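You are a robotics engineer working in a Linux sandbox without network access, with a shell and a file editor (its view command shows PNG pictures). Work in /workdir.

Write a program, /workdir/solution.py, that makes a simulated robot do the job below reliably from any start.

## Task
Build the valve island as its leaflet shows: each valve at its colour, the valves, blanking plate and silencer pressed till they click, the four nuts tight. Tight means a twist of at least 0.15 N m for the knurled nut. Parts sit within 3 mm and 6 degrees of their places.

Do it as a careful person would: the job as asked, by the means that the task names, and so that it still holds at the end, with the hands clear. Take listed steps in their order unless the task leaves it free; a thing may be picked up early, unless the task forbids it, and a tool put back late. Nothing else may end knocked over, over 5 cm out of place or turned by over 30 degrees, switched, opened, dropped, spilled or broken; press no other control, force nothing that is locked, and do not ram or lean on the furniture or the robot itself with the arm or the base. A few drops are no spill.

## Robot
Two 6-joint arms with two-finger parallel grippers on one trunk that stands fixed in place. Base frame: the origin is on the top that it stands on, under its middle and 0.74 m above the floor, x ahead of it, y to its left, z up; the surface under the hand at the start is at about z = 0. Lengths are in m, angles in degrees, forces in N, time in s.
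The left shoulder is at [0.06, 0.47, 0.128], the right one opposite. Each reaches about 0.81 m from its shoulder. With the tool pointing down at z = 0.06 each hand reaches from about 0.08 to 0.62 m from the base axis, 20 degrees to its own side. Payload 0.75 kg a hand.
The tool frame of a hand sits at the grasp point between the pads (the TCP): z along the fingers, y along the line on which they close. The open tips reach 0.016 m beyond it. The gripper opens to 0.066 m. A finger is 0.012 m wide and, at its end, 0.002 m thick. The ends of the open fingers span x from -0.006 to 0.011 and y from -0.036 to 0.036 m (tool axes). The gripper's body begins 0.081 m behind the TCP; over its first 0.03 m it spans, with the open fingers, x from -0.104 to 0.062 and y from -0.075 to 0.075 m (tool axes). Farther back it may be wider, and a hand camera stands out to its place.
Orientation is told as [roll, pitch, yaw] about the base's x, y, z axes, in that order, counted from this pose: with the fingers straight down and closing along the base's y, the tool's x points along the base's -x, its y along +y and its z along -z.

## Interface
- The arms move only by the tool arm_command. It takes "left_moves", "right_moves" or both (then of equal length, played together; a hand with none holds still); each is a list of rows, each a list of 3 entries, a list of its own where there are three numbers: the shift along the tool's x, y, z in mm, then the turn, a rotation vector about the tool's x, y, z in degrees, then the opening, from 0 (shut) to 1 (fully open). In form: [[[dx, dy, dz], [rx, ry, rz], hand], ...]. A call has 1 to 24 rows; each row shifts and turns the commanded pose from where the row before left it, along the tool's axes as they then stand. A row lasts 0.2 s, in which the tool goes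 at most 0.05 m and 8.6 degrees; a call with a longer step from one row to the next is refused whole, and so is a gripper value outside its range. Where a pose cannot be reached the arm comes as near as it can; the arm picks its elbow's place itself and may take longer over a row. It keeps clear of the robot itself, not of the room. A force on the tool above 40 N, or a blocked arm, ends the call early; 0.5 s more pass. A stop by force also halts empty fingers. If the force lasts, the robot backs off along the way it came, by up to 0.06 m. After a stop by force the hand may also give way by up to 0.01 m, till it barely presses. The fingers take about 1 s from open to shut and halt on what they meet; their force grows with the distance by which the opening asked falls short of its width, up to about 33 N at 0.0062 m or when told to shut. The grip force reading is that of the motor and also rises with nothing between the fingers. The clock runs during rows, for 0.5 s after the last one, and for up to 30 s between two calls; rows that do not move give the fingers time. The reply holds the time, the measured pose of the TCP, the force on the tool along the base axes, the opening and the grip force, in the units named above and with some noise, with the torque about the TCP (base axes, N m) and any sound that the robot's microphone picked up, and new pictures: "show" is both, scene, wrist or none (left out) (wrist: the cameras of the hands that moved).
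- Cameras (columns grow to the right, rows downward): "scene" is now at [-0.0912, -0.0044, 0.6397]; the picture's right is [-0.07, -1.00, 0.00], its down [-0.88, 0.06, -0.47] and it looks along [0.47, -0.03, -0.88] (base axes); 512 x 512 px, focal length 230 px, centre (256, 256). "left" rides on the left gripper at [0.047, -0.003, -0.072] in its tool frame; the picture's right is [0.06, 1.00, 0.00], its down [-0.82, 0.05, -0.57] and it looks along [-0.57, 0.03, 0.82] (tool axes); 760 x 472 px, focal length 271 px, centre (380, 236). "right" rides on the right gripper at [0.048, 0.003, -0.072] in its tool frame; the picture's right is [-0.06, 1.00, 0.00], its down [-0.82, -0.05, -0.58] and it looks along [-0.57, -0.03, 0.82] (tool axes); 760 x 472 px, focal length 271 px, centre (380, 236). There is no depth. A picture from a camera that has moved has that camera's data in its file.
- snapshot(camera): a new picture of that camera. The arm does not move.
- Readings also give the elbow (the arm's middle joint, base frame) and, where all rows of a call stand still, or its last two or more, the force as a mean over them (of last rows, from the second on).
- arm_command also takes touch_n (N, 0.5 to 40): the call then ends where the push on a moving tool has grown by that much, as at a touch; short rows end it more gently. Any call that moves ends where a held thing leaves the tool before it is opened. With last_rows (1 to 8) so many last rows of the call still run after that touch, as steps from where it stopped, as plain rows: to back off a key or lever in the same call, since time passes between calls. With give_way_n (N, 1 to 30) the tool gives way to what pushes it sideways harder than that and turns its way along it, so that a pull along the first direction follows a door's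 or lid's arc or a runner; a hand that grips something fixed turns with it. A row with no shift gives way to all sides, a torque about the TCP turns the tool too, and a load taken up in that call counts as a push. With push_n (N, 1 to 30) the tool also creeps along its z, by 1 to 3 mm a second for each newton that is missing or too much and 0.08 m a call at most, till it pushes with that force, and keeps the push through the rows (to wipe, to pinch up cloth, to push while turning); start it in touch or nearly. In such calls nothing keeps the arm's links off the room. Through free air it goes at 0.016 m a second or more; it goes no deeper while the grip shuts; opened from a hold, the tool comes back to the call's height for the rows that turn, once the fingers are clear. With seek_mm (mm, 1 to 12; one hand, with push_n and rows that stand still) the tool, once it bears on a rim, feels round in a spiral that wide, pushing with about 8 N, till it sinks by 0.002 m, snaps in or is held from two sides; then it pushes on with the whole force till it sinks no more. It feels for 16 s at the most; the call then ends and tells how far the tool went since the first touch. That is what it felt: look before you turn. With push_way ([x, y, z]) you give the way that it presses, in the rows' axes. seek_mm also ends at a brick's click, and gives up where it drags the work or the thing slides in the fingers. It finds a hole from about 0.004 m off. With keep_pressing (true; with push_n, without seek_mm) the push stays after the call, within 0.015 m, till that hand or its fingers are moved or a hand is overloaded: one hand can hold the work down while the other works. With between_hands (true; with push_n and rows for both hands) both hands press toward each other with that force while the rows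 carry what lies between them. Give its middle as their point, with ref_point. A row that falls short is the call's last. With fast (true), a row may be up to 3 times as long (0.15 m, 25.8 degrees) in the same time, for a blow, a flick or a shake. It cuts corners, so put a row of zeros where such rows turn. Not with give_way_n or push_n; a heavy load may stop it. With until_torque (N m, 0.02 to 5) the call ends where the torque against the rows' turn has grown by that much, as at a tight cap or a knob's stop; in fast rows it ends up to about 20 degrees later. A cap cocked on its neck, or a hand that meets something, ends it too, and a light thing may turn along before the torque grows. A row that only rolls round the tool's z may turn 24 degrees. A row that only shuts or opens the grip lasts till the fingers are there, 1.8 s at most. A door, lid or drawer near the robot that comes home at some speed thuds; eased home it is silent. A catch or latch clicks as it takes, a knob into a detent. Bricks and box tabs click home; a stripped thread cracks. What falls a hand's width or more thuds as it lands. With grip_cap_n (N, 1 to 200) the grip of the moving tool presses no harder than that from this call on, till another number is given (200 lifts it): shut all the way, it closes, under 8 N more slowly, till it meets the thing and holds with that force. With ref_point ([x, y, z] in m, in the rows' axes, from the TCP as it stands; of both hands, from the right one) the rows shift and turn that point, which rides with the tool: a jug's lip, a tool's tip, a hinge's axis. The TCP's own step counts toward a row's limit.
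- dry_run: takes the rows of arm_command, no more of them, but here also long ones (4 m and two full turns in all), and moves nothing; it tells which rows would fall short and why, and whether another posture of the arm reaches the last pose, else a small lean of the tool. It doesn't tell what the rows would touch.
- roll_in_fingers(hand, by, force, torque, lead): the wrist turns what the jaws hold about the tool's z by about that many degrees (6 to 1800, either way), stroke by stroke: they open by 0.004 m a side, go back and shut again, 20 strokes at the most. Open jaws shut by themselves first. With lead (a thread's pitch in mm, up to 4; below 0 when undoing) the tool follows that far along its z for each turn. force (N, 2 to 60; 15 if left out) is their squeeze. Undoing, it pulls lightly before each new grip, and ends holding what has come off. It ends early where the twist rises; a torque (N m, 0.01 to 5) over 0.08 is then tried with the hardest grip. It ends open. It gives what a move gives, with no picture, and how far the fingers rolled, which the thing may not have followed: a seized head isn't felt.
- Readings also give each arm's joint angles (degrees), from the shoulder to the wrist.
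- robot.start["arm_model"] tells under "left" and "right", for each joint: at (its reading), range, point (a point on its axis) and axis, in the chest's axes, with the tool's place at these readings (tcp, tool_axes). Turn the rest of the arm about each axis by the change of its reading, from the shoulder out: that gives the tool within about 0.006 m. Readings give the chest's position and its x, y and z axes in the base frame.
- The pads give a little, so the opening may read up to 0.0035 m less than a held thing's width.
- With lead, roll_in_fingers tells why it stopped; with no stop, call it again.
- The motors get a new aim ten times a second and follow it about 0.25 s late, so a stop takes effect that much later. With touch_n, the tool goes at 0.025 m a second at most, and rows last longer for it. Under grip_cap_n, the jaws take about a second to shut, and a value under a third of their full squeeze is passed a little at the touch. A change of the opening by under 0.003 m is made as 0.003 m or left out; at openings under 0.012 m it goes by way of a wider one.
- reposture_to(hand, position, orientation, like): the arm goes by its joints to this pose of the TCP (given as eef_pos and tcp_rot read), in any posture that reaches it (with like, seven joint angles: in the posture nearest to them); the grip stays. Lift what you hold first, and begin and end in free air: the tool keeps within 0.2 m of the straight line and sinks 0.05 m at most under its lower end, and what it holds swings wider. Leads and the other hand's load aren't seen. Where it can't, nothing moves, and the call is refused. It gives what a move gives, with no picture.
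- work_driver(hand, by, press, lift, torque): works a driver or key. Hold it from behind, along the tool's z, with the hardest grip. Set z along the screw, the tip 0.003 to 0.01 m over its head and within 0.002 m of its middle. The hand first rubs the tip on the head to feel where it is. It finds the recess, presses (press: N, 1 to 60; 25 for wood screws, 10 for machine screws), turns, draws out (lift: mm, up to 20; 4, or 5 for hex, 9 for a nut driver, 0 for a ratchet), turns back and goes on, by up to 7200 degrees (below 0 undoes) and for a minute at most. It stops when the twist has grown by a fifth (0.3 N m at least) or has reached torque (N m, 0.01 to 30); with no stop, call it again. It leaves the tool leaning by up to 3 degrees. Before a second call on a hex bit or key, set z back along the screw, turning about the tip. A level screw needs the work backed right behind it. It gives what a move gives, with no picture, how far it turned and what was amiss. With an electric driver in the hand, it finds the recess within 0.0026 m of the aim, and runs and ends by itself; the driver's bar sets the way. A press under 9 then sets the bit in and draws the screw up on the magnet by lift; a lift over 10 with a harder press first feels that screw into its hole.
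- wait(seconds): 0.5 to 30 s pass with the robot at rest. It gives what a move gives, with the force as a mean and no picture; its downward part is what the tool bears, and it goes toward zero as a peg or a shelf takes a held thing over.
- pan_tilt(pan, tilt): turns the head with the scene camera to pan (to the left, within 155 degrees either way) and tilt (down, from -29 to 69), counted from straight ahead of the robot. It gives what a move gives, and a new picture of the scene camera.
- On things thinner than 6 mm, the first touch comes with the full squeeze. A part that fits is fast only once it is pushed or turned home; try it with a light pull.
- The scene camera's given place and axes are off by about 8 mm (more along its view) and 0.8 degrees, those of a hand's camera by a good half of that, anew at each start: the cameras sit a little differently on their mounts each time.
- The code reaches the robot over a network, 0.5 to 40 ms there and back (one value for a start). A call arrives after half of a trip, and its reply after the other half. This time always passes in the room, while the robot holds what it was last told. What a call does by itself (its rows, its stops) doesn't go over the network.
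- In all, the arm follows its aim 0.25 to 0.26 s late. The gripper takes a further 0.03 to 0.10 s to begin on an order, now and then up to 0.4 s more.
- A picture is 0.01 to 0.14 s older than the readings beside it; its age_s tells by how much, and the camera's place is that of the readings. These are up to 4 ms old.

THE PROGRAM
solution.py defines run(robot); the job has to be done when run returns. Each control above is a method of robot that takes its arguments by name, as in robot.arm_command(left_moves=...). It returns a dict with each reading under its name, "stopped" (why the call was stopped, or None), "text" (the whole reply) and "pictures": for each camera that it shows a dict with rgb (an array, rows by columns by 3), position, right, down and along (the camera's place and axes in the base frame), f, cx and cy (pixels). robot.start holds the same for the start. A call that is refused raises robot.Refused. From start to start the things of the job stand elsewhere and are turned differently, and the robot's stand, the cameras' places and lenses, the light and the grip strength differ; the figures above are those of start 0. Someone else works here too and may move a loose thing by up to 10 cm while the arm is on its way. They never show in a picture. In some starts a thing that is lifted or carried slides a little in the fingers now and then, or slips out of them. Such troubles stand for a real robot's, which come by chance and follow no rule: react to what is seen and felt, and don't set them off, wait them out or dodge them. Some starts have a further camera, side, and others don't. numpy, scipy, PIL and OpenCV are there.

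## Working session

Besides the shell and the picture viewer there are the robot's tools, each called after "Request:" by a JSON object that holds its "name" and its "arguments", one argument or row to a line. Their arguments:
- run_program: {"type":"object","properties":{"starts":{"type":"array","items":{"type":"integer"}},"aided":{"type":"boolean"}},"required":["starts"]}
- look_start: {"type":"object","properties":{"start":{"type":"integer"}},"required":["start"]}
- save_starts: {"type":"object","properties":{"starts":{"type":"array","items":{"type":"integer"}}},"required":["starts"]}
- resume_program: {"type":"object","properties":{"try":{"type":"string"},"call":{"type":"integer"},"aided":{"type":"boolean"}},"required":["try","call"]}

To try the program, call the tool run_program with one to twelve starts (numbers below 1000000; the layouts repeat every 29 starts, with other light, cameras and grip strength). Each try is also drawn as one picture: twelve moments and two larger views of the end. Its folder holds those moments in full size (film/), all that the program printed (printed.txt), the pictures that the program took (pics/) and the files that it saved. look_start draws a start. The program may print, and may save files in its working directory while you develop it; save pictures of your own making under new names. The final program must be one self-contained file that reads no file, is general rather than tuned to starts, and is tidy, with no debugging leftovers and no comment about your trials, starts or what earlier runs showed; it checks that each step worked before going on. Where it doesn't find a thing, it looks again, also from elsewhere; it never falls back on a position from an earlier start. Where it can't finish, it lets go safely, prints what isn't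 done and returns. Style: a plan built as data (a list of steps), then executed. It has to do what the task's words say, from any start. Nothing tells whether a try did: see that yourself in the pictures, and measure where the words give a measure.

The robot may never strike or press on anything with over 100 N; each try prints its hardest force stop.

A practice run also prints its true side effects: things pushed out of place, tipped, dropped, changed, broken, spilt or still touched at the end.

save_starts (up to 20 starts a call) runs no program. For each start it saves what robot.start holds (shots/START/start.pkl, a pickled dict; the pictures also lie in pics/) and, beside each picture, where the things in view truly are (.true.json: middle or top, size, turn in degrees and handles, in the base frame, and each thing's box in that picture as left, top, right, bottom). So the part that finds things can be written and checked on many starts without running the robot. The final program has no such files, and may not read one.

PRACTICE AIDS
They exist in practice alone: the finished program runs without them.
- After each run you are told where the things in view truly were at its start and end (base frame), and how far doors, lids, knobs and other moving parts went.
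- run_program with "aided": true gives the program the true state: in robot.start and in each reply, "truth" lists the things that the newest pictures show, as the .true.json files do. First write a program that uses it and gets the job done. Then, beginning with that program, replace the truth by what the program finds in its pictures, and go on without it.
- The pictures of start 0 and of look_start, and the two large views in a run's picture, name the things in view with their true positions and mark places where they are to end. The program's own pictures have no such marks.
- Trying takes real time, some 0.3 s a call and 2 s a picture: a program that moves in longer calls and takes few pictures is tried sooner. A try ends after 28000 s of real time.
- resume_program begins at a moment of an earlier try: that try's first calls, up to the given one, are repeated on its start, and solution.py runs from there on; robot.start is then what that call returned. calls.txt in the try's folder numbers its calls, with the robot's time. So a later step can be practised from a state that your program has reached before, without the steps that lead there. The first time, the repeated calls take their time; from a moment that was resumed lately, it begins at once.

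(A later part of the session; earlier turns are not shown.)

```bash
cd /workdir && cat src/f_cell.py src/g_grips.py
```

```text
# ---------------------------------------------------------------- the cell: what is where

class Thing:
    """A loose part. Its quality tells how well its edges fitted the last near picture; 0 before there was one."""

    def __init__(self, kind, where, likeness=1.0):
        self.kind, self.pose, self.likeness, self.quality = kind, where, likeness, 0.0

    @property
    def middle(self):
        return apply(self.pose, SHAPES[self.kind].middle)

    @property
    def body(self):
        return Body(SHAPES[self.kind], self.pose)


def level(where):
    """The pose flat on the table that is nearest to this one."""
    return pose(where[:3, 3] * [1, 1, 0]) @ turn(Z, heading(where[:3, 0]))


class Cell:
    """The two arms, and what is known of the things on the table."""

    def __init__(self, robot):
        self.robot = robot
        self.arms = [Arm(robot, side) for side in SHOULDER]
        self.manifold = pose([270, -40, 0])
        self.leaflet = pose([400, -50, 0]) @ turn(Z, -90)
        self.mounted, self.loose, self.faults = [], [], []
        self.held, self.mishaps = None, 0
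        self.head_error = np.eye(4)

    @property
    def island(self):
        return Body(island_shape(tuple(self.mounted)), self.manifold)

    def surroundings(self):
        return [Body(FIXTURES, np.eye(4)), Body(SHAPES["leaflet"], self.leaflet)]

    def bodies(self, but=None):
        return [*self.surroundings(), self.island] + [t.body for t in self.loose if t is not but]

    def go(self, arm, joints, margin=20.0):
        """Moves through free air, with the other arm parked."""
        for other in self.arms:
            if other is not arm:
                self.park(other)
        self.travel(arm, joints, margin)

    def travel(self, arm, joints, margin=20.0):
        path = route(arm, joints, self.bodies(), self.held and self.held.body, margin)
        if path is None:
            raise Trouble("no clear way")
        stopped = arm.follow(path)["stopped"]
        if stopped:
            raise Trouble(f"the {arm.side} arm was stopped: {stopped}")

    def park(self, arm):
        home = arm.reach(arm.shoulder @ pose([230, 0, 140], FINGERS_DOWN))
        if np.abs(arm.joints - home).max() > 0.15:
            self.travel(arm, home)

    def overview(self):
        """A picture of the head's camera with both arms out of the way."""
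        for arm in self.arms:
            self.park(arm)
        picture = self.robot.snapshot(camera="scene")["pictures"]["scene"]
        return View(picture, self.head_error @ told_camera(picture))

    def find_manifold(self, view):
        shape = self.island.shape
        poses = [pose([270, -40, 0]) @ turn(Z, yaw) for yaw in range(0, 360, 10)]
        rough = search(view, shape, poses, 280, self.surroundings()[:1], cells=40)[0][1]
        poses = [rough @ turn(Z, yaw + flip) for yaw in (-5, 0, 5) for flip in (0, 180)]
        likeness, where = search(view, shape, poses, 25, cells=100)[0]
        if likeness < 0.6:
            raise Trouble("the manifold is not in sight")
        self.manifold = level(fit(view, Body(shape, where), [8, 8, 0.1, 0.1, 0.1, 3], (3, 2, 2)).pose)

    def find_leaflet(self, view):
        poses = [pose([430, -60, 0]) @ turn(Z, yaw) for yaw in range(-120, -59, 3)]
        self.leaflet = search(view, SHAPES["leaflet's foot"], poses, 190, [self.island], cells=70, rim=6)[0][1]

    def sight_manifold(self, view, yaws, radius):
        """The manifold as it seems to stand in a picture whose camera's pose is only roughly known."""
        shape = self.island.shape
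        fits = []
        for _, where in search(view, shape, [self.manifold @ turn(Z, yaw) for yaw in yaws], radius, cells=80)[:3]:
            fits.append(fit(view, Body(shape, where), [15, 15, 15, 5, 5, 5], (14, 10, 7, 5, 3, 2)))
            if fits[-1].quality > 0.8:
                break
        return max(fits, key=lambda result: result.quality)

    def gauge_postures(self, arm, count):
        """Postures as unlike each other as can be, from which the arm's camera sees the manifold."""
        random, bodies, postures = np.random.default_rng(1), self.bodies(), []
        for _ in range(1500):
            point = apply(self.manifold, [random.uniform(-110, 110), 0, TOP])
            axes = tool_axes(random.uniform(0, 360), random.uniform(0, 35), random.uniform(0, 360))
            tool = viewing(point, axes, random.uniform(205, 260))
            joints = arm.reach(tool)
            if joints is not None and tool[2, 3] > 140 and clearance(arm_balls(arm, joints, FULL_GAP), bodies) > 55:
                postures.append(joints)
            if len(postures) == 120:
                break
        chosen = sorted(postures, key=lambda joints: norm(joints - arm.joints))[:1]
        while postures and len(chosen) < count:
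            chosen.append(max(postures, key=lambda q: norm((q - np.array(chosen)) * [1, 1, 1, 1.5, 1.5, 0.5]).min()))
        return chosen[:1] + sorted(chosen[1:], key=lambda joints: joints[5])

    def measure_arms(self):
        """Finds each arm's joint offsets and camera mount from pictures of the manifold."""
        sightings = []
        for arm in self.arms:
            own = []
            for joints in self.gauge_postures(arm, 10):
                try:
                    self.go(arm, joints, 45)
                except Trouble:
                    continue
                view = arm.view()
                yaws = [yaw + flip for yaw in range(-12, 13, 4) for flip in (0, 180)[:1 if own or sightings else 2]]
                seen = self.sight_manifold(view, yaws if len(own) < 2 else (-3, 0, 3), 55)
                log("gauge", arm.side, np.degrees(joints).round(), round(seen.quality, 2), seen.count)
                if seen.quality > 0.75 and seen.count > 100:
                    if angle(seen.pose[:3, 0], self.manifold[:3, 0]) > 90:
                        self.manifold = self.manifold @ turn(Z, 180)
                    own.append(Sighting(arm, arm.read, inverse(view.camera) @ seen.pose, seen.sharpness))
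                    self.manifold, _ = calibrate(self.arms, sightings + own, self.manifold)
            if len(own) < 6:
                raise Trouble(f"the {arm.side} camera saw too little of the manifold")
            sightings += own
        self.manifold, misses = calibrate(self.arms, sightings, self.manifold)
        log("misses", misses.round(1), [(np.degrees(a.offsets).round(2), a.mount[:3, 3].round(1)) for a in self.arms])
        if np.percentile(misses, 80) > 6:
            raise Trouble("the pictures of the manifold don't agree")

    def correct_head(self, view):
        """Corrects the pose of the head's camera by the manifold, whose place the arms have measured."""
        shape = self.island.shape
        rough = search(view, shape, [self.manifold @ turn(Z, yaw) for yaw in (-2, 0, 2)], 40, cells=100)[0][1]
        seen = fit(view, Body(shape, rough), [8, 8, 8, 0.1, 0.1, 3], (3, 2, 2))
        if seen.quality > 0.6:
            shift = self.manifold @ inverse(seen.pose)
            self.head_error, view.camera = shift @ self.head_error, shift @ view.camera

    def survey(self, view):
        """Takes stock of the loose things anew from a picture of the head's camera."""
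        self.loose = []
        self.discover(view, 1100, close=False)

    def discover(self, view, reach, close):
        """Adds the things that the picture shows and that aren't known yet."""
        tried = []
        for _ in range(3):
            places = [p for p in patches(view, self.bodies(), reach) if all(norm(p - t) > 15 for t in tried)]
            for place in places:
                tried.append(place)
                if clearance(np.array([[*place[:2], 10, 0]]), [t.body for t in self.loose]) > 2:
                    self.identify(view, place, close)
            if not places:
                break

    def identify(self, view, place, close):
        others = self.bodies()
        for unusual in (False, True)[:1 + bool(self.mishaps)]:
            matches = recognise(view, place, UPS, others, unusual)
            if visibility(view, Body(SHAPES[matches[0].kind], matches[0].pose), others) < 0.6:
                return
            things = [Thing(match.kind, match.pose, match.likeness) for match in matches[:3 if close else 1]]
            for thing in things if close else ():
                self.sharpen(view, thing, 4)
            best = max(things, key=lambda thing: thing.likeness + thing.quality)
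            log("   identify", place.round(), [(t.kind, round(t.likeness, 2), round(t.quality, 2)) for t in things])
            if best.likeness > 0.68 or best.likeness + best.quality > 1.05:
                return self.loose.append(best)

    def sharpen(self, view, thing, radius):
        """Fits the edges of a loose thing, within that radius of where it is thought to be, to a near picture."""
        others = self.bodies(but=thing)
        turns = [0] if len(equivalents(thing.kind, thing.pose)) > 1 else range(-9, 10, 3)
        edges = visible_edges(view, thing.body, others)
        where = sweep(view, thing.pose, edges, pose(thing.middle), lattice(radius, 1, X, Y), Z, turns)
        seen = fit(view, Body(thing.body.shape, where), [2, 2, 0.5, 0.5, 0.5, 4], (5, 3, 2), others)
        thing.quality = seen.quality
        if seen.quality > 0.4:
            thing.pose = seen.pose

    def notice(self, view, point, radius=95):
        """Brings up to date what is known of the loose things round a point, from a hand's picture."""
        for thing in sorted(self.loose, key=lambda t: norm(t.middle - point)):
            if norm(thing.middle - point) < radius and visibility(view, thing.body, self.bodies(but=thing)) > 0.85:
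                before = thing.quality
                if before:
                    self.sharpen(view, thing, 6)
                if thing.quality < max(0.5, before - 0.15):
                    self.loose.remove(thing)
                    self.identify(view, thing.middle * [1, 1, 0], close=True)
        self.discover(view, norm(point - view.eye) + radius, close=True)
# ---------------------------------------------------------------- choosing grips

PAD, TIPS = np.array([0, 0, 11.5]), np.array([2.2, 0, 15.7])  # in the tool's frame: where the fingers hold, and end
# For each kind: where the fingertips may hold it, the direction in which they close, its width there,
# and what that hold costs beside the best.
HOLDS = {
    **{kind: [((0, 0, 22), X, 30, 0), ((0, STEM_Y, 48), Y, 9, 3), ((0, 0, 20), Y, 60, 6)] for kind in VALVES},
    "blanking plate": [((0, 0, 11), X, 30, 0), ((0, 0, 10), Z, 20, 3), ((0, 0, 10), Y, 60, 6)],
    "coil": [((0, 0, 16), X, 28, 0), ((0, 6, 15), Y, 40, 3), ((0, -8, 14), Z, 28, 4)],
    "silencer": [((0, 0, 36), X, 18, 0)],
    "nut": [((0, 0, 9.5), X, 23, 0)],
    "holder": [((0, 0, 10), Y, 45, 0)],
}
Grip = namedtuple("Grip", "pose width cost")  # the pose is the tool's, in the thing's frame
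Way = namedtuple("Way", "cost arm grip start stop")  # poses of the thing; no stop where it goes to its seat


@functools.cache
def grips(kind):
    result = []
    for point, closing, width, cost in HOLDS[kind]:
        first = np.roll(closing, 1)
        for y, degrees in itertools.product((closing, -closing), range(0, 360, 15)):
            z = apply(turn(closing, degrees), first)
            axes = np.array([np.cross(y, z), y, z]).T
            tool, balls = pose(point - axes @ PAD, axes), hand_balls(min(width + 10, FULL_GAP))
            if (SHAPES[kind].clearance(apply(tool, balls[:, :3])) - balls[:, 3]).min() > 1:
                result.append(Grip(tool, width, cost))
    return result


def equivalents(kind, where):
    """The poses that can't be told from this one."""
    if kind not in ROUND:
        return [where]
    if abs(where[2, 2]) > 0.9:
        return [where @ turn(Z, yaw) for yaw in range(0, 360, 20)]
    x = unit(np.cross(Z, where[:3, 2]))
    return [pose(where[:3, 3], np.array([x, np.cross(where[:3, 2], x), where[:3, 2]]).T)]


def nearest_equivalent(kind, where, like):
    """The pose that can't be told from this one and is turned most nearly as the other is."""
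    if kind not in ROUND:
        return where
    return where @ turn(Z, heading(where[:3, :3].T @ like[:3, 0]))


def strain(arm, tools, lift=25.0, most_lean=68.0):
    """What it costs the arm to take each of these poses and one a little higher: inf where it can't."""
    lean = np.degrees(np.arccos(np.clip(-tools[..., 2, 2], -1, 1)))
    room = np.minimum(slack(backward(arm.shoulder, tools)), slack(backward(arm.shoulder, pose(Z * lift) @ tools)))
    usable = (room > 0) & (lean < most_lean) & (np.abs(tools[..., 2, 1]) < 0.25)
    return np.where(usable, (lean / 25) ** 2 + lean / 15 + np.maximum(12 - room, 0) / 4, np.inf)


def room_for(arm, tool, opening, bodies):
    """How near the hand comes to anything at this pose and on its last stretch to it."""
    joints = [backward(arm.shoulder, tool @ pose(-Z * back)) for back in (0, 15, 35)]
    balls = [arm_balls(arm, q, opening) for q in joints if not np.isnan(q).any()]
    return clearance(np.vstack(balls), bodies, table=1.0) if balls else -1


def best_opening(arm, tool, width, bodies):
    """The widest opening up to 12 mm a side that keeps clear of the bodies, or None."""
    for spare, needed in ((24, 4), (16, 3), (10, 2), (6, 1.5)):
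        opening = min(width + spare, FULL_GAP)
        if room_for(arm, tool, opening, bodies) > needed:
            return opening
    return None


def ways_to_hold(arms, kind, poses, bodies, lift=25.0, lean=68.0):
    """For each arm and grip that work at one of these poses of a thing: the cost and the cheapest such pose."""
    ways, options = {}, grips(kind)
    tools = np.array(poses)[:, None] @ np.array([grip.pose for grip in options])
    for arm in arms:
        costs = strain(arm, tools, lift, lean)
        for number, grip in enumerate(options):
            for index in np.argsort(costs[:, number])[:8]:
                if np.isinf(costs[index, number]):
                    break
                opening = best_opening(arm, tools[index, number], grip.width, bodies)
                if opening:
                    tight = (min(grip.width + 24, FULL_GAP) - opening) / 12
                    ways[arm, number] = costs[index, number] + grip.cost + tight, poses[index]
                    break
    return ways


def free_spots(kind, bodies):
    """Places in front of the robot where the thing can be put down with room round it."""
    spots = np.array([(x, y, 10.0) for x in range(70, 460, 25) for y in range(-350, 351, 25)])
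    distance = np.min([shape.clearance(apply(inverse(where), spots)) for shape, where in bodies], 0)
    need = norm(SHAPES[kind].size[:2]) / 2 + 12
    return spots[distance > need] * [1, 1, 0], np.maximum(need + 30 - distance[distance > need], 0) / 15


def stopover(kind, starts, ends, ups, toward, bodies):
    """The cheapest way to put the thing down with one of these sides up, where one of the ends can take it."""
    options = grips(kind)
    spots, cramped = free_spots(kind, bodies)
    rests = np.array([turn(Z, yaw) @ resting(kind, up) for up in ups for yaw in range(0, 360, 20)])
    poses = np.array([pose(spot) for spot in spots])[:, None] @ rests
    begin = next(iter(starts.values()))[1][:3, 3]
    detour = (norm(spots - begin) + 0.7 * norm(spots - toward)) / 150 + cramped

    def cheapest(ways):
        keys = [key for key in sorted(ways, key=lambda key: ways[key][0])
                if (rests @ options[key[1]].pose)[:, 2, 2].min() < -0.35][:24]
        costs = [strain(arm, poses @ options[number].pose) + ways[arm, number][0] for arm, number in keys]
        return keys, np.array(costs).reshape(len(keys), *poses.shape[:2])

    def first_clear(keys, costs, where):
        for index in np.argsort(costs)[:6]:
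            arm, number = keys[index]
            opening = min(options[number].width + 16, FULL_GAP)
            if np.isfinite(costs[index]) and room_for(arm, where @ options[number].pose, opening, bodies) > 3:
                return keys[index]
        return None

    (put_keys, put), (take_keys, take) = cheapest(starts), cheapest(ends)
    if not put_keys or (ends and not take_keys):
        return None
    total = put.min(0) + (take.min(0) if ends else 0) + detour[:, None]
    for flat in np.argsort(total, None)[:600]:
        i, j = np.unravel_index(flat, total.shape)
        if np.isinf(total[i, j]):
            break
        key = first_clear(put_keys, put[:, i, j], poses[i, j])
        if key and (not ends or first_clear(take_keys, take[:, i, j], poses[i, j])):
            return Way(total[i, j], key[0], options[key[1]], starts[key][1], poses[i, j])
    return None
```

```bash
cd /workdir && cat src/h_work.py src/i_mount.py src/j_run.py src/z_log.py
```

```text
# ---------------------------------------------------------------- the work

class Fitter(Cell):
    """Fetches the parts and puts them on the manifold."""

    def seats(self, step):
        return equivalents(step.kind, self.manifold @ pose(step.seat))

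    def next_move(self, step):
        """The part to take for a step, and the way to move it: to its seat, or else to a better place for that."""
        kind, moves = step.kind, []
        ends = ways_to_hold(self.arms, kind, self.seats(step), self.bodies(), step.depth + 12, step.lean)
        if not ends:
            raise Trouble("no hand can reach the seat")
        starts = {thing: ways_to_hold(self.arms, kind, equivalents(kind, thing.pose), self.bodies(but=thing))
                  for thing in self.loose if thing.kind == kind}
        starts = {thing: ways for thing, ways in starts.items() if ways}
        for thing, ways in starts.items():
            moves += [(thing, Way(cost + ends[key][0], key[0], grips(kind)[key[1]], where, None))
                      for key, (cost, where) in ways.items() if key in ends]
        toward = apply(self.manifold, step.seat)
        for ups, takers in ((UPS[kind][0][:1], ends), (UPS[kind][0] + UPS[kind][1], ends), (UPS[kind][0], {})):
            for thing, ways in starts.items() if not moves else ():
                way = stopover(kind, ways, takers, ups, toward, self.bodies(but=thing))
                moves += [(thing, way)] if way else []
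        if not moves:
            raise Trouble(f"no {kind} is in sight and in reach")
        return min(moves, key=lambda move: move[1].cost)

    def fetch(self, step):
        """Gets a part into a hand that can put it on its seat; gives that arm."""
        for _ in range(8):
            thing, way = self.next_move(step)
            log("move", thing.kind, thing.middle.round(), way.arm.side, round(way.cost, 1), way.grip.width,
                "lean", round(angle(-(way.start @ way.grip.pose)[:3, 2], Z)), None if way.stop is None else way.stop[:3, 3].round())
            thing = self.approach(thing, way)
            if thing:
                self.take(thing, way)
                if way.stop is None:
                    return way.arm
                self.put_down(way.arm, way.stop)
        raise Trouble("the part doesn't get any nearer")

    def hover(self, arm, tool, backs):
        """Goes to a pose behind this one of the tool, as far back as the arm can."""
        for back, rise in backs:
            joints = arm.reach(pose(Z * rise) @ tool @ pose(-Z * back))
            if joints is not None and clearance(arm_balls(arm, joints, arm.opening), self.bodies()) > 4:
                return self.go(arm, joints)
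        raise Trouble("there is no room to come near")

    def approach(self, thing, way):
        """Looks at the part from close by; gives it as now seen, or None if the way no longer suits it."""
        way.arm.opening = FULL_GAP
        self.hover(way.arm, way.start @ way.grip.pose, [(65, 0), (45, 25), (45, 0), (20, 25), (0, 25)])
        self.notice(way.arm.view(), thing.middle)
        for seen in self.loose:
            if seen.kind == thing.kind and seen.quality and norm(seen.middle - thing.middle) < 20:
                seen.pose = nearest_equivalent(seen.kind, seen.pose, way.start)
                tool = seen.pose @ way.grip.pose
                if norm(as_six(inverse(way.start) @ seen.pose)[3:]) < 0.4 and np.isfinite(strain(way.arm, tool, 20)) \
                        and best_opening(way.arm, tool, way.grip.width, self.bodies(but=seen)):
                    return seen
        return None

    def take(self, thing, way):
        arm, grip = way.arm, way.grip
        arm.opening = best_opening(arm, thing.pose @ grip.pose, grip.width, self.bodies(but=thing))
        self.glide(arm, thing.pose @ grip.pose @ pose(-Z * 22))
        before = thing.pose
        self.sharpen(arm.view(), thing, 4)
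        log("   near", round(thing.quality, 2), six(before, thing.pose))
        if thing.quality < 0.4:
            thing.quality = 0
            raise Trouble(f"the {thing.kind} is no longer where it was")
        thing.pose = nearest_equivalent(thing.kind, thing.pose, before)
        tool = thing.pose @ grip.pose
        self.glide(arm, tool @ pose(-Z * 4))
        arm.settle(tool, 1.2, tries=4)
        arm.grip(0)
        self.loose.remove(thing)
        self.holder, self.held = arm, Thing(thing.kind, inverse(arm.tool) @ thing.pose)
        self.width = grip.width
        self.check_grip()
        self.learn_held(arm.view())
        self.glide(arm, pose(Z * 25) @ arm.tool)
        self.check_grip()

    def glide(self, arm, tool):
        path = arm.line(tool)
        stopped = arm.follow(path, stride=12)["stopped"] if path else "out of reach"
        if stopped:
            raise Trouble(f"the {arm.side} arm was stopped: {stopped}")

    def check_grip(self):
        if not -4 < self.holder.gap - self.width < 3:
            raise Trouble(f"the fingers don't hold the {self.held.kind} as they should")

    def learn_held(self, view):
        """Measures how the part lies in the fingers while it still rests on the table."""
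        tool, held = self.holder.tool, self.held
        shape, where = held.body.shape, tool @ held.pose
        edges, shifts = visible_edges(view, Body(shape, where), []), lattice(5, 0.7, X, Y)
        where = sweep(view, where, edges, pose(apply(tool, PAD)), shifts, Z, [0] if held.kind == "nut" else range(-8, 9, 2))
        seen = fit(view, Body(shape, where), [1.5, 1.5, 0.7, 0.7, 0.7, 2], (5, 3, 2), self.bodies())
        log("   gripped", round(seen.quality, 2), seen.count, six(tool @ held.pose, seen.pose))
        if seen.quality < 0.35:
            raise Trouble(f"the {held.kind} can't be made out in the fingers")
        held.pose, self.traced = inverse(tool) @ seen.pose, trace(view, Body(shape, seen.pose))

    def look_at_held(self, view):
        """Follows the part if it has slid in the fingers."""
        tool, held = self.holder.tool, self.held
        shape, where = held.body.shape, tool @ held.pose
        seen = fit(view, Body(shape, where), [1, 0.3, 1, 0.5, 1.5, 0.5], (3, 2), axes=tool[:3, :3], traced=self.traced)
        if seen.quality < 0.8:
            where = sweep(view, where, self.traced, tool @ pose(PAD), lattice(10, 1, X, Z), Y, range(-24, 25, 3))
            slid = fit(view, Body(shape, where), [1.5, 0.5, 1.5, 0.7, 3, 0.7], (4, 3, 2), axes=tool[:3, :3], traced=self.traced)
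            log("   slid?", round(seen.quality, 2), round(slid.quality, 2), six(tool @ held.pose, slid.pose))
            if slid.quality > seen.quality + 0.1:
                seen = slid
        log("   held", round(seen.quality, 2), seen.count, six(tool @ held.pose, seen.pose))
        if seen.quality < 0.45:
            raise Trouble(f"the {held.kind} can't be made out in the fingers")
        held.pose = inverse(tool) @ seen.pose

    def carry(self, where):
        """Takes the held part through free air to a pose."""
        joints = self.holder.reach(where @ inverse(self.held.pose))
        if joints is None:
            raise Trouble("the part can't be taken there as it lies in the fingers")
        self.go(self.holder, joints, 15)
        self.check_grip()

    def put_down(self, arm, where):
        self.carry(pose(Z * 20) @ where)
        self.look_at_held(arm.view())
        tool = where @ inverse(self.held.pose)
        self.glide(arm, pose(Z * 5) @ tool)
        arm.settle(pose(-Z * 1.5) @ tool, 1.5, tries=2)
        thing = Thing(self.held.kind, pose((arm.tool - tool)[:3, 3] * [1, 1, 0]) @ where)
        thing.quality = 0.5
        self.let_go()
        self.loose.append(thing)

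    def let_go(self):
        """Opens the fingers as far as there is room, and draws them back."""
        arm = self.holder
        arm.grip(best_opening(arm, arm.tool, self.width, self.bodies()) or self.width + 6)
        self.held = None
        for back, rise in ((60, 0), (45, 15), (25, 25), (0, 25)):
            tool = pose(Z * rise) @ arm.tool @ pose(-Z * back)
            if arm.reach(tool) is not None:
                return self.glide(arm, tool)

    def look_at_island(self, view, wide):
        """The island's pose as a hand's picture shows it."""
        carried = [Body(self.held.body.shape, self.holder.tool @ self.held.pose)] if self.held else []
        seen = fit(view, self.island, [3, 3, 3, 1, 1, 1], (12, 8, 5, 3, 2) if wide else (6, 4, 3, 2), carried)
        log("   island", round(seen.quality, 2), seen.count, six(self.manifold, seen.pose))
        if seen.quality < 0.5:
            raise Trouble("the manifold is no longer where it was")
        self.manifold = level(seen.pose)
        return seen.pose

    def line_up(self, step, seat):
        """Brings the held part just over its seat, by the hand's pictures; gives the seat's pose."""
        arm = self.holder
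        for attempt in range(4):
            view = arm.view()
            self.look_at_held(view)
            seat = nearest_equivalent(step.kind, self.look_at_island(view, not attempt) @ pose(step.seat), seat)
            entry = seat @ pose(Z * (step.depth + 4))
            miss = as_six(inverse(entry) @ arm.tool @ self.held.pose)
            log("   rel", six(entry, arm.tool @ self.held.pose))
            if norm(miss[:2]) < 0.8 and abs(miss[2]) < 4 and norm(miss[3:]) < 0.03:
                break
            tool = entry @ inverse(self.held.pose)
            if miss[2] > 10:
                self.glide(arm, pose(Z * 6) @ tool)
            else:
                arm.nudge(pose(Z * 6) @ tool)
            arm.settle(tool, 0.6, run_up=6)
            self.check_grip()
        return seat


# ---------------------------------------------------------------- mounting

# Where the fingertips press on a part that has not clicked yet, and how far apart they are for that.
PRESS_POINTS = {**{kind: ((0, 8, 31.5), 16) for kind in VALVES},
                "blanking plate": ((0, 0, 19.5), 14), "silencer": ((0, 0, 53.5), 0)}
PITCH, TIGHT = 1.25, 0.3  # of the stems' thread; the twist in N m to which a nut is done up


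class Builder(Fitter):
    """Puts the parts on the manifold and makes them fast."""

    def mount(self, step):
        arm = self.fetch(step)
        seats = self.seats(step)
        tools = np.array(seats) @ inverse(self.held.pose)
        cramped = [room_for(arm, tool, self.width + 8, self.bodies()) < 1.5 for tool in tools]
        seat = seats[np.argmin(strain(arm, tools, step.depth + 12) + 50 * np.array(cramped))]
        self.carry(pose(Z * (step.depth + 22)) @ seat)
        arm.clicks = 0
        for attempt in range(4):
            seat = self.line_up(step, seat)
            if self.lower(step, seat, feel=attempt > 0):
                return step.finish(self, step, seat)
            self.glide(arm, pose(Z * 12) @ arm.tool)
        raise Trouble("the part doesn't go onto its seat")

    def height(self, seat):
        return (inverse(seat) @ self.holder.tool @ self.held.pose)[2, 3]

    def lower(self, step, seat, feel):
        """Lets the part down gently till it bears; tells whether it has gone as deep as it goes without force."""
        for _ in range(4):
            before = self.height(seat)
            self.holder.push(5, 1.2 + (before - step.rest) / 15)
            log("   lowered", six(seat, self.holder.tool @ self.held.pose))
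            if self.height(seat) < step.rest + 2 or self.height(seat) > before - 1.5:
                break
        if feel and self.height(seat) > step.rest + 2:
            self.holder.push(10, 1, seek_mm=4)
            log("   felt", six(seat, self.holder.tool @ self.held.pose))
        self.check_grip()
        return self.height(seat) < step.rest + 2

    def leave(self, step, seat):
        """Lets go of the part and makes sure by a picture that it sits in its place."""
        self.let_go()
        if not self.sits(self.holder.view(), step):
            raise Trouble("the part doesn't sit in its place")
        self.mounted.append(step)

    def sits(self, view, step):
        seat = self.look_at_island(view, wide=True) @ pose(step.seat)
        seen = fit(view, Body(SHAPES[step.kind], seat), [1, 1, 1, 1, 1, 3], (6, 4, 3, 2), [self.island])
        miss = as_six(inverse(seat) @ seen.pose)
        log("   sits", round(seen.quality, 2), seen.count, six(seat, seen.pose))
        return seen.quality > 0.35 and norm(miss[:2]) < 2.5 and norm(miss[3:]) < 0.09

    def click_home(self, step, seat):
        arm = self.holder
        if not arm.clicks:
            arm.push(30, 2)
        log("   pressed", six(seat, arm.tool @ self.held.pose))
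        self.leave(step, seat)
        for _ in range(3):
            if not arm.clicks:
                arm = self.press_on(step)
        if not arm.clicks:
            self.faults.append(f"{step.name}: no click was heard")

    def press_on(self, step):
        """Presses on a mounted part with the fingertips; gives the arm that did."""
        point, opening = PRESS_POINTS[step.kind]
        tips, bodies, ways = apply(self.manifold, np.add(step.seat, point)), self.bodies(), []
        for yaw, lean, arm in itertools.product((0, 180), (0, 10, 20, 30), self.arms):
            axes = tool_axes(heading(self.manifold[:3, 1]) + yaw, lean, heading(tips - arm.shoulder[:3, 3]))
            tool = pose(tips + 6 * Z - axes @ TIPS, axes)
            if np.isfinite(strain(arm, tool)) and room_for(arm, tool, opening, bodies) > 1:
                ways.append((float(strain(arm, tool)), arm, tool))
        if not ways:
            raise Trouble("no hand can press on the part")
        _, arm, tool = min(ways, key=lambda way: way[0])
        arm.grip(opening)
        self.hover(arm, tool, [(0, 45), (0, 25)])
        tool = self.look_at_island(arm.view(), wide=True) @ inverse(self.manifold) @ tool
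        self.glide(arm, pose(Z * 6) @ tool)
        arm.settle(tool, 1.0, run_up=6)
        arm.clicks = 0
        arm.push(5, 1.2)
        arm.push(30, 3)
        self.glide(arm, pose(Z * 25) @ arm.tool)
        return arm

    def wrist_room(self, arm):
        """The least and the greatest angle of the last joint, in degrees, between which the hand can turn here."""
        bodies, here = self.surroundings(), math.degrees(arm.joints[5])
        ends = []
        for way in (-5, 5):
            end = here
            while abs(end + way) < 158 and clearance(arm_balls(arm, np.r_[arm.joints[:5], math.radians(end + way)], 32), bodies) > 15:
                end += way
            ends.append(end)
        return ends

    def screw_tight(self, step, seat):
        arm, turns = self.holder, 0.0
        start, (least, most) = arm.tool[2, 3], self.wrist_room(self.holder)
        if most - least < 70:
            raise Trouble("the hand has no room to turn the nut")
        while turns < step.rest / PITCH + 3:
            before = math.degrees(arm.joints[5])
            lagging = arm.tool[2, 3] > start - PITCH * turns - 0.5
            if most - before > 20:
                stopped = arm.roll(most - before, until_torque=0.12, **({"push_n": 3} if lagging else {}))["stopped"]
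                turns += (math.degrees(arm.joints[5]) - before) / 360
                log("   stroke", round(turns, 2), round(arm.twist, 2), (arm.tool[:3, 3] - seat[:3, 3]).round(1))
                arm.relax()
                self.check_grip()
                if stopped or arm.twist > 0.12:
                    if math.degrees(arm.joints[5]) > most - 65:
                        self.regrip(max(least, most - 100))
                    if self.tighten():
                        break
            self.regrip(least)
        else:
            raise Trouble("the nut turns without getting tight")
        self.leave(step, seat)

    def regrip(self, degrees):
        arm = self.holder
        arm.grip(self.width + 8)
        arm.roll(degrees - math.degrees(arm.joints[5]))
        arm.grip(0)
        self.check_grip()

    def tighten(self):
        """Turns on in small steps till the nut is tight, or the fingers slip on a nearly as great twist."""
        twists = [0.0]
        while len(twists) < 12 and twists[-1] < TIGHT and (max(twists) < 0.22 or twists[-1] > max(twists) - 0.03):
            self.holder.roll(6)
            twists.append(self.holder.twist)
        log("   twists", np.round(twists, 2))
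        return max(twists) >= 0.22

    def recover(self):
        """Frees the hands after a trouble and takes stock of the table anew."""
        self.mishaps += 1
        if self.held:
            self.set_aside()
        for arm in self.arms:
            arm.relax()
        view = self.overview()
        self.find_manifold_again(view)
        self.survey(view)


# ---------------------------------------------------------------- the plan

# seat: the part's place on the manifold; depth: how far above it the part begins to engage; rest: how far above it
# the part stops without force; lean: how far the hand may lean there; after: the step that it stands on.
Step = namedtuple("Step", "name kind seat depth rest lean finish after")
COLOURS = ("red", "green", "yellow", "blue")
PLAN = [
    *(Step(f"{c} valve", f"{c} valve", (STATIONS[c], 0, TOP), PIN_HEIGHT, 2, 31, Builder.click_home, None)
      for c in COLOURS),
    Step("silencer", "silencer", (*PORT[:2], PORT[2] - 14.5), 14, 4, 61, Builder.click_home, None),
    Step("blanking plate", "blanking plate", (STATIONS["black"], 0, TOP), PIN_HEIGHT, 2, 31, Builder.click_home, None),
    *(Step(f"{c} coil", "coil", (STATIONS[c], STEM_Y, TOP + BODY_TOP), STEM_TOP - BODY_TOP, 0, 31, Builder.leave,
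           f"{c} valve") for c in COLOURS),
    *(Step(f"{c} nut", "nut", (STATIONS[c], STEM_Y, TOP + BODY_TOP + COIL_HEIGHT), 12, 8, 1, Builder.screw_tight,
           f"{c} coil") for c in COLOURS),
]


def log(*values):
    with open("out.txt", "a") as file:
        print(*values, file=file)


def six(a, b):
    s = as_six(inverse(a) @ b)
    return np.r_[s[:3], np.degrees(s[3:])].round(2)


def say(tag, r, arm=None):
    skip = ('left_', 'right_', 'chest', 'head', 'truth', 'pictures', 'left joints allow', 'right joints allow', 'stops so far')
    keep = [l for l in r['text'].split('\n') if l.strip() and not l.startswith(skip)]
    log(tag, ' | '.join(keep)[:600], '' if arm is None else (arm.tool[:3, 3].round(1).tolist(), r[arm.side + '_ft_force'], round(arm.gap, 1)))


def hear(r, arm):
    if 'heard' in r['text'] or r.get('stopped'):
        say('   !', r, arm)
```

```bash
cd /workdir && cat dev.py show.sh from.sh last.py build.sh sub.py; ls runs | tail -20
```

```text
import os; os.environ['OMP_NUM_THREADS']='1'; os.environ['OPENBLAS_NUM_THREADS']='1'
import pickle,json,glob,sys,time
import island as I
from island import *
from mont import mont
np.set_printoptions(linewidth=200,suppress=True,precision=2)
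def overlay(view,bodies,others=(),scale=3,pad=25,gamma=0.75,size=None,text=None,traced=None):
    pts=np.vstack([apply(b.pose,(traced or visible_edges(view,b,[o for o in list(bodies)+list(others) if o is not b])).points) for b in bodies])
    px=view.pixels(pts); H,W=view.rgb.shape[:2]
    allp=px if len(px) else view.pixels(apply(bodies[0].pose,bodies[0].shape.middle))[None]
    lo=np.clip(allp.min(0)-pad,0,[W-20,H-20]).astype(int); hi=np.clip(allp.max(0)+pad,lo+20,[W,H]).astype(int)
    im=(255*(view.rgb[lo[1]:hi[1],lo[0]:hi[0],::-1]/255.)**gamma).astype(np.uint8)
    if size: scale=min(size[0]/im.shape[1],size[1]/im.shape[0])
    im=cv2.resize(im,None,fx=scale,fy=scale,interpolation=cv2.INTER_CUBIC)
    for p in px: cv2.circle(im,tuple(np.round(((p-lo+0.5)*scale-0.5)*4).astype(int)),5,(255,0,255),-1,cv2.LINE_AA,2)
    if text: cv2.putText(im,text,(2,12),0,0.45,(0,255,255),1)
    return im
def read_tool(o,h): return pose(np.array(o[h+'_eef_pos'])*1000,Rotation.from_euler('xyz',o[h+'_tcp_rot'],degrees=True).as_matrix()@FINGERS_DOWN)
def read_q(o,h): return np.radians(np.delete(o[h+'_joint angles'],2))*JOINT_SIGNS[h]
def truth_of(o): return o.get('truth') or []
def dump(cell,name='state.pkl'):
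    r=cell.robot; cell.robot=None
    for a in cell.arms: a.robot=None
    pickle.dump(cell,open(name,'wb')); cell.robot=r
    for a in cell.arms: a.robot=r
def load(robot,name):
    cell=pickle.load(open(name,'rb')); cell.robot=robot
    for a in cell.arms:
        if a.shoulder.ndim==1: a.shoulder=pose(a.shoulder)
        a.robot=robot; a.note(robot.start)
    return cell
def load_pic(path):
    j=json.load(open(path[:-4]+'.json')); j['rgb']=cv2.imread(path)[...,::-1].copy(); return j
def offline(state):
    c=pickle.load(open(state,'rb'))
    for a in c.arms:
        if a.shoulder.ndim==1: a.shoulder=pose(a.shoulder)
    return c
def view_of(c,path,gap=66):
    p=load_pic(path); side=path[:-4].split('_')[-1]
    if side=='scene': return View(p,c.head_error@told_camera(p))
    arm=[a for a in c.arms if a.side==side][0]
    read=backward(SHOULDER[side],told_camera(p)@inverse(arm.told_mount))
    tool=forward(arm.shoulder,read+arm.offsets)
    return View(p,tool@arm.mount,Body(fingers_shape(gap),tool))
def render(view,bodies,step=2):
    H,W=view.rgb.shape[:2]; px=np.stack(np.meshgrid(np.arange(0,W,step),np.arange(0,H,step)),-1).astype(float)
    return draw(bodies,view.eye,view.rays(px.reshape(-1,2)))[2].reshape(px.shape[0],px.shape[1],3)[...,::-1].astype(np.uint8)
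def tile(ims,cols=3,size=(400,400)):
    out=[]
    for im in ims:
        s=min(size[0]/im.shape[1],size[1]/im.shape[0]); im=cv2.resize(im,None,fx=s,fy=s,interpolation=cv2.INTER_AREA if s<1 else cv2.INTER_CUBIC)[:size[1],:size[0]]
        out.append(cv2.copyMakeBorder(im,0,size[1]-im.shape[0],0,size[0]-im.shape[1],0))
    while len(out)%cols: out.append(np.zeros_like(out[0]))
    return np.vstack([np.hstack(out[i:i+cols]) for i in range(0,len(out),cols)])
def tru(r,c,name,high=False):
    for t in truth_of(r):
        if name in t['name'] and (not high or t['centre'][2]>.04): log('   truth',t['name'],{k:v for k,v in t.items() if k in('centre','yaw','tilt','foot_top_z')})
def jac(arm,q=None):
    tool,pts,ax=chain(arm.shoulder,arm.joints if q is None else q)
    return np.vstack([np.cross(ax,tool[:3,3]-pts).T/1000,ax.T])
def torque(arm,r):
    return jac(arm).T@np.r_[r[arm.side+'_ft_force'],r[arm.side+'_moment']]

VIEWS=[]
def record(c):
    import copy
    old=Arm.view; ov=Cell.overview
    def state(): return dict(manifold=c.manifold,leaflet=c.leaflet,mounted=list(c.mounted),loose=[copy.copy(t) for t in c.loose],held=copy.copy(c.held),traced=getattr(c,'traced',None))
    def keep(v,side,gap):
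        arm=[a for a in c.arms if a.side==side]
        with open('views.pkl','ab') as f: pickle.dump(dict(read=arm and arm[0].read,side=side,camera=v.camera,f=v.f,gap=gap,tool=v.hiding[0].pose if v.hiding else None,sum=int(v.rgb.sum()),**state()),f)
        VIEWS.append(1); log('#view',len(VIEWS)-1,side); return v
    Arm.view=lambda self: keep(old(self),self.side,self.gap)
    Cell.overview=lambda self: keep(ov(self),'scene',0)
def recorded(run):
    rows=[]
    with open(run+'/views.pkl','rb') as f:
        while True:
            try: rows.append(pickle.load(f))
            except EOFError: break
    files=sorted(glob.glob(run+'/pics/*.png'),key=lambda p:int(os.path.basename(p).split('_')[0]))[-len(rows):]
    for r,p in zip(rows,files): r['path']=p
    return rows
def replay(row):
    p=load_pic(row['path']); assert int(p['rgb'].sum())==row['sum'],row['path']
    v=View(p,row['camera'],None if row['tool'] is None else Body(fingers_shape(row['gap']),row['tool']))
    c=Builder.__new__(Builder); c.mishaps=0
    import copy,types
    for k in ('manifold','leaflet','mounted','loose','held'): setattr(c,k,copy.deepcopy(row[k]))
    c.holder=types.SimpleNamespace(tool=row['tool']); c.traced=row.get('traced')
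    return c,v
STEP={s.name:s for s in PLAN}
def fitter(robot,path):
    c=pickle.load(open(path,'rb')); c.__class__=Builder; c.faults=getattr(c,'faults',[]); c.robot=robot
    for a in c.arms:
        if a.shoulder.ndim==1: a.shoulder=pose(a.shoulder)
        a.clicks=0; a.robot=robot; a.note(robot.start)
    record(c); return c
def mark(c,name):
    dump(c,name+'.pkl'); log('MARK',name,c.robot.wait(seconds=.5)['time_s'])
grep -v "#view\|  miss\|slid?" /workdir/runs/$1/out.txt | sed 's/np.float64//g; s/  */ /g; s/time_s: //; s/; the commanded pose is now the measured one//' | cut -c1-260
# usage: from.sh RUN MARK [last step]  -> writes solution.py that goes on after that mark
R=/workdir/runs/$1; T=$(grep "MARK $2 " $R/out.txt | awk '{print $3}'); grep " $T s wait" $R/calls.txt
cat > /workdir/solution.py <<E
import sys; sys.path.insert(0,'/workdir')
from dev import *
def run(robot):
    c=fitter(robot,'$R/$2.pkl'); c.mounted=[STEP[s.name] for s in c.mounted]
    for step in PLAN:
        if step not in c.mounted:
            log('STEP',step.name); c.mount(step); mark(c,step.name.replace(' ','_'))
        if step.name=='$3': break
E
from dev import *
run=sys.argv[1]; rows=recorded('runs/'+run); idx=[int(a) for a in sys.argv[2:]]; ims=[]
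for i in idx:
    c,v=replay(rows[i]); bodies=[t.body for t in c.loose]+[c.island]
    if c.held: bodies.append(Body(c.held.body.shape,rows[i]['tool']@c.held.pose))
    im=np.ascontiguousarray((255*(v.rgb[...,::-1]/255.)**.75).astype(np.uint8)); im=cv2.resize(im,None,fx=2,fy=2,interpolation=cv2.INTER_CUBIC)
    for b in bodies:
        e=visible_edges(v,b,[o for o in bodies if o is not b])
        for p in v.pixels(apply(b.pose,e.points)): cv2.circle(im,tuple(np.round(p*2+.5).astype(int)),1,(255,0,255),-1)
    if rows[i]['side']!='scene': im=im[:900,260:1260]
    cv2.putText(im,str(i%len(rows)),(5,30),0,1,(0,255,255),2); ims.append(im)
n=len(ims); cv2.imwrite('v/a.png',tile(ims,min(n,3),(660,600) if n>2 else (800,720)))
cd /workdir; cat src/*.py > island.py
def sub(p,*pairs):
    s=open(p).read()
    for a,b in pairs:
        assert s.count(a)>=1,(p,a); s=s.replace(a,b)
    open(p,'w').write(s)
022_start23
023_start13
023_start2
023_start23
024_start23
025_start13
025_start23
026_start23
027_start23
028_start31
028_start34
028_start42
029_start23
029_start36
030_start23
031_start23
032_start23
033_start23
034_start23
035_start23
```

Request:
{"name": "resume_program", "arguments": {
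  "try": "035_start23",
  "call": 121,
  "aided": true
}}

```text
start 23: the program crashed; ended at 614 s after 248 calls; force stops 1, the hardest at 43 N; side effects: vi coil is still touched; picture: runs/036_start23/film.png
truly, at the start (base frame, m): valve manifold middle [0.204, -0.091, 0.025], turned -103.0 degrees; solenoid coil middle [0.393, -0.16, 0.014], turned 45.0 degrees; solenoid coil middle [0.29, -0.352, 0.014], turned -27.0 degrees; solenoid coil middle [0.333, -0.277, 0.014], turned 70.0 degrees; solenoid coil middle [0.054, -0.176, 0.014], turned 89.0 degrees; red valve middle [0.295, 0.29, 0.036], turned -83.0 degrees; knurled nut middle [0.344, 0.137, 0.007], turned -50.0 degrees; green valve middle [0.338, 0.044, 0.036], turned -105.0 degrees; knurled nut middle [0.377, 0.194, 0.007], turned 81.0 degrees; yellow valve middle [0.087, 0.231, 0.015], turned 129.0 degrees; knurled nut middle [0.497, 0.267, 0.007], turned 114.0 degrees; blue valve middle [0.197, 0.258, 0.015], turned -166.0 degrees; knurled nut middle [0.296, 0.403, 0.007], turned 147.0 degrees; silencer middle [0.417, -0.486, 0.009], turned 167.0 degrees; blanking plate middle [0.462, -0.318, 0.01], turned -22.0 degrees; valve island leaflet middle [0.627, -0.026, 0.133], turned -87.0 degrees
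truly, at the end (base frame, m): valve manifold middle [0.204, -0.091, 0.025], turned -103.0 degrees; solenoid coil middle [0.252, 0.005, 0.08], turned -104.0 degrees; solenoid coil middle [0.288, -0.358, 0.014], turned -27.0 degrees; solenoid coil middle [0.241, -0.041, 0.08], turned -104.0 degrees; solenoid coil middle [0.23, -0.087, 0.08], turned -104.0 degrees; red valve middle [0.232, 0.011, 0.07], turned -103.0 degrees; knurled nut middle [0.344, 0.137, 0.007], turned -50.0 degrees; green valve middle [0.221, -0.036, 0.07], turned -103.0 degrees; knurled nut middle [0.377, 0.194, 0.007], turned 81.0 degrees; yellow valve middle [0.21, -0.083, 0.07], turned -103.0 degrees; knurled nut middle [0.497, 0.267, 0.007], turned 114.0 degrees; blue valve middle [0.198, -0.129, 0.07], turned -103.0 degrees; knurled nut middle [0.296, 0.403, 0.007], turned 147.0 degrees; silencer middle [0.184, -0.227, 0.063], turned -12.0 degrees; blanking plate middle [0.187, -0.176, 0.044], turned -103.0 degrees; silencer holder middle [0.38, -0.405, 0.009], turned -90.0 degrees
Traceback (most recent call last):
  File "solution.py", line 7, in run
    log('STEP',step.name); c.mount(step); mark(c,step.name.replace(' ','_'))
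                           ~~~~~~~^^^^^^
  File "/workdir/island.py", line 1457, in mount
    arm = self.fetch(step)
  File "/workdir/island.py", line 1295, in fetch
    self.take(thing, way)
    ~~~~~~~~~^^^^^^^^^^^^
  File "/workdir/island.py", line 1341, in take
    self.check_grip()
    ~~~~~~~~~~~~~~~^^
  File "/workdir/island.py", line 1354, in check_grip
    raise Trouble(f"the fingers don't hold the {self.held.kind} as they should")
island.Trouble: the fingers don't hold the coil as they should
```

```bash
cd /workdir && sh show.sh 036_start23 | grep -v " held\| island"
```

```text
STEP yellow valve
move yellow valve [ 90. 233. 15.] left 21.3 9 lean 30 [120. 100. 0.]
 identify [ 90. 233. 0.] [('yellow valve', 0.79, (0.81)), ('silencer', 0.68, (0.42)), ('yellow valve', 0.6, (0.19))]
 near 0.75 [ 0.61 -0.25 0.3 -0. -0.2 -0.07]
 gripped 0.75 221 [ 0.64 -0.01 -2.17 0.24 -0.4 -0.46]
move yellow valve [121. 99. 36.] left 3.9 30 lean 15 None
 near 0.61 [ 0.51 0.07 -0.8 0.03 0.03 1.31]
 gripped 0.64 78 [-0.35 -0.48 -0.31 -0.36 -0.56 0.76]
 rel [-2.36 -1.88 13.39 -0.06 0.34 0.14]
 rel [ 0.47 -0.25 1.24 -0.23 0.14 0.03]
 push 294.1 ([210.4, -79.2, 67.1], [2.1, -13.1, 9.3], 29.3)
 lowered [ 0.85 -0.98 -0.62 -0.06 -0.64 0.22]
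 push 297.4 ([210.3, -79.4, 65.8], [-4.9, 8.9, 31.3], 29.5)
 pressed [ 1.73 0.2 -1.66 1.42 -2.1 0.47]
 sits 0.86 18 [-0.23 1.16 -0.11 0.25 -0.24 0.45]
 push 321.8 ([224.4, -80.9, 83.0], [0.7, 2.1, 9.7], 16.9)
 ! 326.0 | heard: snap ([224.1, -80.2, 82.4], [-5.5, -9.9, 33.5], 19.0)
 push 326.0 | heard: snap ([224.1, -80.2, 82.4], [-5.5, -9.9, 33.5], 19.0)
MARK yellow_valve 329.3
STEP blue valve
move blue valve [199. 259. 15.] left 20.8 9 lean 45 [120. 100. 0.]
 identify [199. 259. 0.] [('silencer', 0.67, (0.57)), ('blue valve', 0.67, (0.79)), ('blue valve', 0.64, (0.42))]
 near 0.78 [ 0.06 -0.11 -0.1 0.05 -0.19 0.04]
 gripped 0.75 225 [ 0.3 0.6 -2.75 0.27 0.02 -0.31]
move blue valve [120. 98. 36.] right 4.2 30 lean 15 None
 near 0.79 [-0.19 -0.05 0.09 -0.17 0.02 0.05]
 gripped 0.7 151 [ 0.61 -0.07 -0.11 -0.17 -0.07 -0.06]
 rel [ 0.26 1.12 18.75 0.14 0.19 -0.2 ]
 rel [ 0.03 -0.24 -0.22 0.13 0.13 0.2 ]
 push 398.4 ([204.7, -125.9, 68.6], [-0.2, 2.0, 8.9], 29.3)
 lowered [-0.41 0.02 1.68 0.07 0.41 0.21]
 ! 401.7 | heard: snap ([205.3, -126.5, 66.3], [-4.7, -10.5, 33.1], 29.4)
 push 401.7 | heard: snap ([205.3, -126.5, 66.3], [-4.7, -10.5, 33.1], 29.4)
 pressed [-0.44 0.79 -0.78 0.21 1.08 -0.04]
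 sits 0.68 116 [ 0.48 0.27 -0.84 1.33 -0.28 0.34]
MARK blue_valve 408.0
STEP silencer
move silencer [ 424. -482. 9.] right 14.9 18 lean 45 None
 identify [ 424. -482. 0.] [('silencer', 0.87, (0.71)), ('silencer', 0.85, (0.49)), ('coil', 0.39, (0.12))]
 near 0.75 [-0.85 0.22 -0.03 0.02 -0.11 0. ]
 gripped 0.63 64 [-1.03 0.16 -0.11 0.08 0.25 -0. ]
 rel [ 2.15 -1.14 17.48 -0.06 -0.07 0.14]
 rel [-0.36 0.64 0.34 0.21 0.11 0.13]
 push 439.7 ([193.3, -224.0, 84.4], [-0.6, 1.1, 4.7], 15.5)
 lowered [ 0.31 -1.36 4.89 0.12 -0.39 0.07]
 ! 442.9 | heard: snap ([193.8, -224.4, 78.9], [-4.8, -10.0, 34.0], 15.5)
 push 442.9 | heard: snap ([193.8, -224.4, 78.9], [-4.8, -10.0, 34.0], 15.5)
 pressed [ 0.17 -1.14 -0.54 -0.16 0.09 -0.31]
 sits 0.53 48 [ 0.28 0.22 0.3 0.14 -0.14 -0. ]
MARK silencer 449.0
STEP blanking plate
move blanking plate [ 468. -313. 10.] right 12.0 60 lean 0 None
 identify [ 468. -313. 0.] [('blanking plate', 0.75, (0.57)), ('coil', 0.72, (0.22)), ('coil', 0.7, (0.24))]
 near 0.75 [ 0.9 0.35 0.03 -0.04 -0.09 -1.82]
 gripped 0.86 149 [ 0.09 -0.62 -0.16 -0.15 -0.23 -0.13]
 rel [-1.06 0.61 16.98 0.31 0.24 0.09]
 rel [-0.13 -0.48 0.07 -0.03 0.22 0.02]
 push 471.7 ([190.7, -172.2, 55.4], [-0.2, 1.5, 13.4], 59.5)
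 lowered [-0.62 -0.05 1.02 0.12 0.57 -0.37]
 ! 473.9 | heard: snap | stopped in row 5 (right hand): the force on the tool passed its limit at 43 N (the readings are from after the stop) ([190.8, -172.3, 53.2], [1.8, 3.6, 0.5], 59.5)
 push 473.9 | heard: snap | stopped in row 5 (right hand): the force on the tool passed its limit at 43 N (the readings are from after the stop) ([190.8, -172.3, 53.2], [1.8, 3.6, 0.5], 59.5)
 pressed [-0.64 0.04 -1.14 0.36 1.27 -0.28]
 sits 0.84 56 [-0.57 -0.09 -0.13 0.25 -0.37 1.43]
MARK blanking_plate 479.8
STEP red coil
move coil [ 293. -347. 14.] right 0.0 28 lean 0 None
 identify [ 293. -347. 0.] [('coil', 0.74, (0.55)), ('coil', 0.73, (0.6)), ('holder', 0.67, (0.14))]
move coil [ 398. -157. 14.] right 0.0 28 lean 0 None
 identify [ 398. -157. 0.] [('coil', 0.83, (0.71)), ('coil', 0.82, (0.71)), ('holder', 0.69, (0.21))]
 near 0.78 [ 0.09 -0.02 -0.14 -0.07 -0.07 -0.29]
 gripped 0.75 106 [-0.5 -0.28 -0.19 -0.18 -0.19 0.11]
 rel [-0.34 2.05 17.6 0.69 0.2 -0.3 ]
 rel [ 0.14 -0.06 -0.29 0.57 0.03 0.2 ]
 push 516.4 ([248.7, 10.6, 93.1], [-2.3, -0.4, 5.9], 27.0)
 lowered [ 0.1 0.52 -0.23 0.35 0.42 -0.43]
 sits 0.39 17 [0.38 0.09 0.01 0. 0.1 0.93]
MARK red_coil 522.7
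STEP green coil
move coil [ 337. -272. 14.] right 0.7 28 lean 0 None
 identify [ 337. -272. 0.] [('coil', 0.88, (0.77)), ('coil', 0.87, (0.77)), ('blanking plate', 0.72, (0.32))]
 near 0.78 [ 0.16 -0.13 0.04 -0.15 -0.05 -0.07]
 gripped 0.76 110 [ 0.34 -0.29 -0.23 -0.13 -0.07 0.13]
 rel [ 0.47 0.56 16.61 0.52 -0.11 -0.1 ]
 rel [ 0.52 -0.01 -0.16 1.26 -0. 0.06]
 push 554.4 ([238.0, -36.1, 93.0], [-0.4, 8.0, 10.4], 27.0)
 lowered [-0.19 0.38 -0.31 1.15 0.29 -0.2 ]
 sits 0.42 19 [ 0.14 -0.06 0.07 -0.06 0.03 -0.29]
MARK green_coil 560.9
STEP yellow coil
move coil [ 57. -173. 14.] right 0.7 28 lean 0 None
 identify [ 57. -173. 0.] [('coil', 0.91, (0.8)), ('coil', 0.82, (0.69)), ('blanking plate', 0.74, (0.3))]
 near 0.79 [ 0.14 -0.08 -0.31 -0.16 -0.06 -0.13]
 gripped 0.76 110 [ 0.03 -0.45 -0.58 -0.14 -0.07 -0.05]
 rel [-0.38 0.45 18.57 0.82 -0.08 0.08]
 rel [ 0.28 0.59 0.12 1.23 0.12 -0.1 ]
 push 591.7 ([227.8, -82.9, 99.9], [-0.6, 3.0, 4.5], 27.0)
 lowered [-0.17 0.58 6.26 1.15 0.4 -0.25]
 push 594.5 ([227.6, -82.1, 93.2], [0.0, 1.2, 11.5], 27.0)
 lowered [-0.68 0.37 -0.21 1.31 0.91 -0.09]
 sits 0.5 23 [ 0.1 0.31 -0.08 0.03 0.01 2.03]
MARK yellow_coil 600.6
STEP blue coil
move coil [ 285. -352. 14.] right 0.7 28 lean 0 None
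 near 0.66 [ 0.17 -0.48 -0.06 -0.14 0.07 0.16]
```

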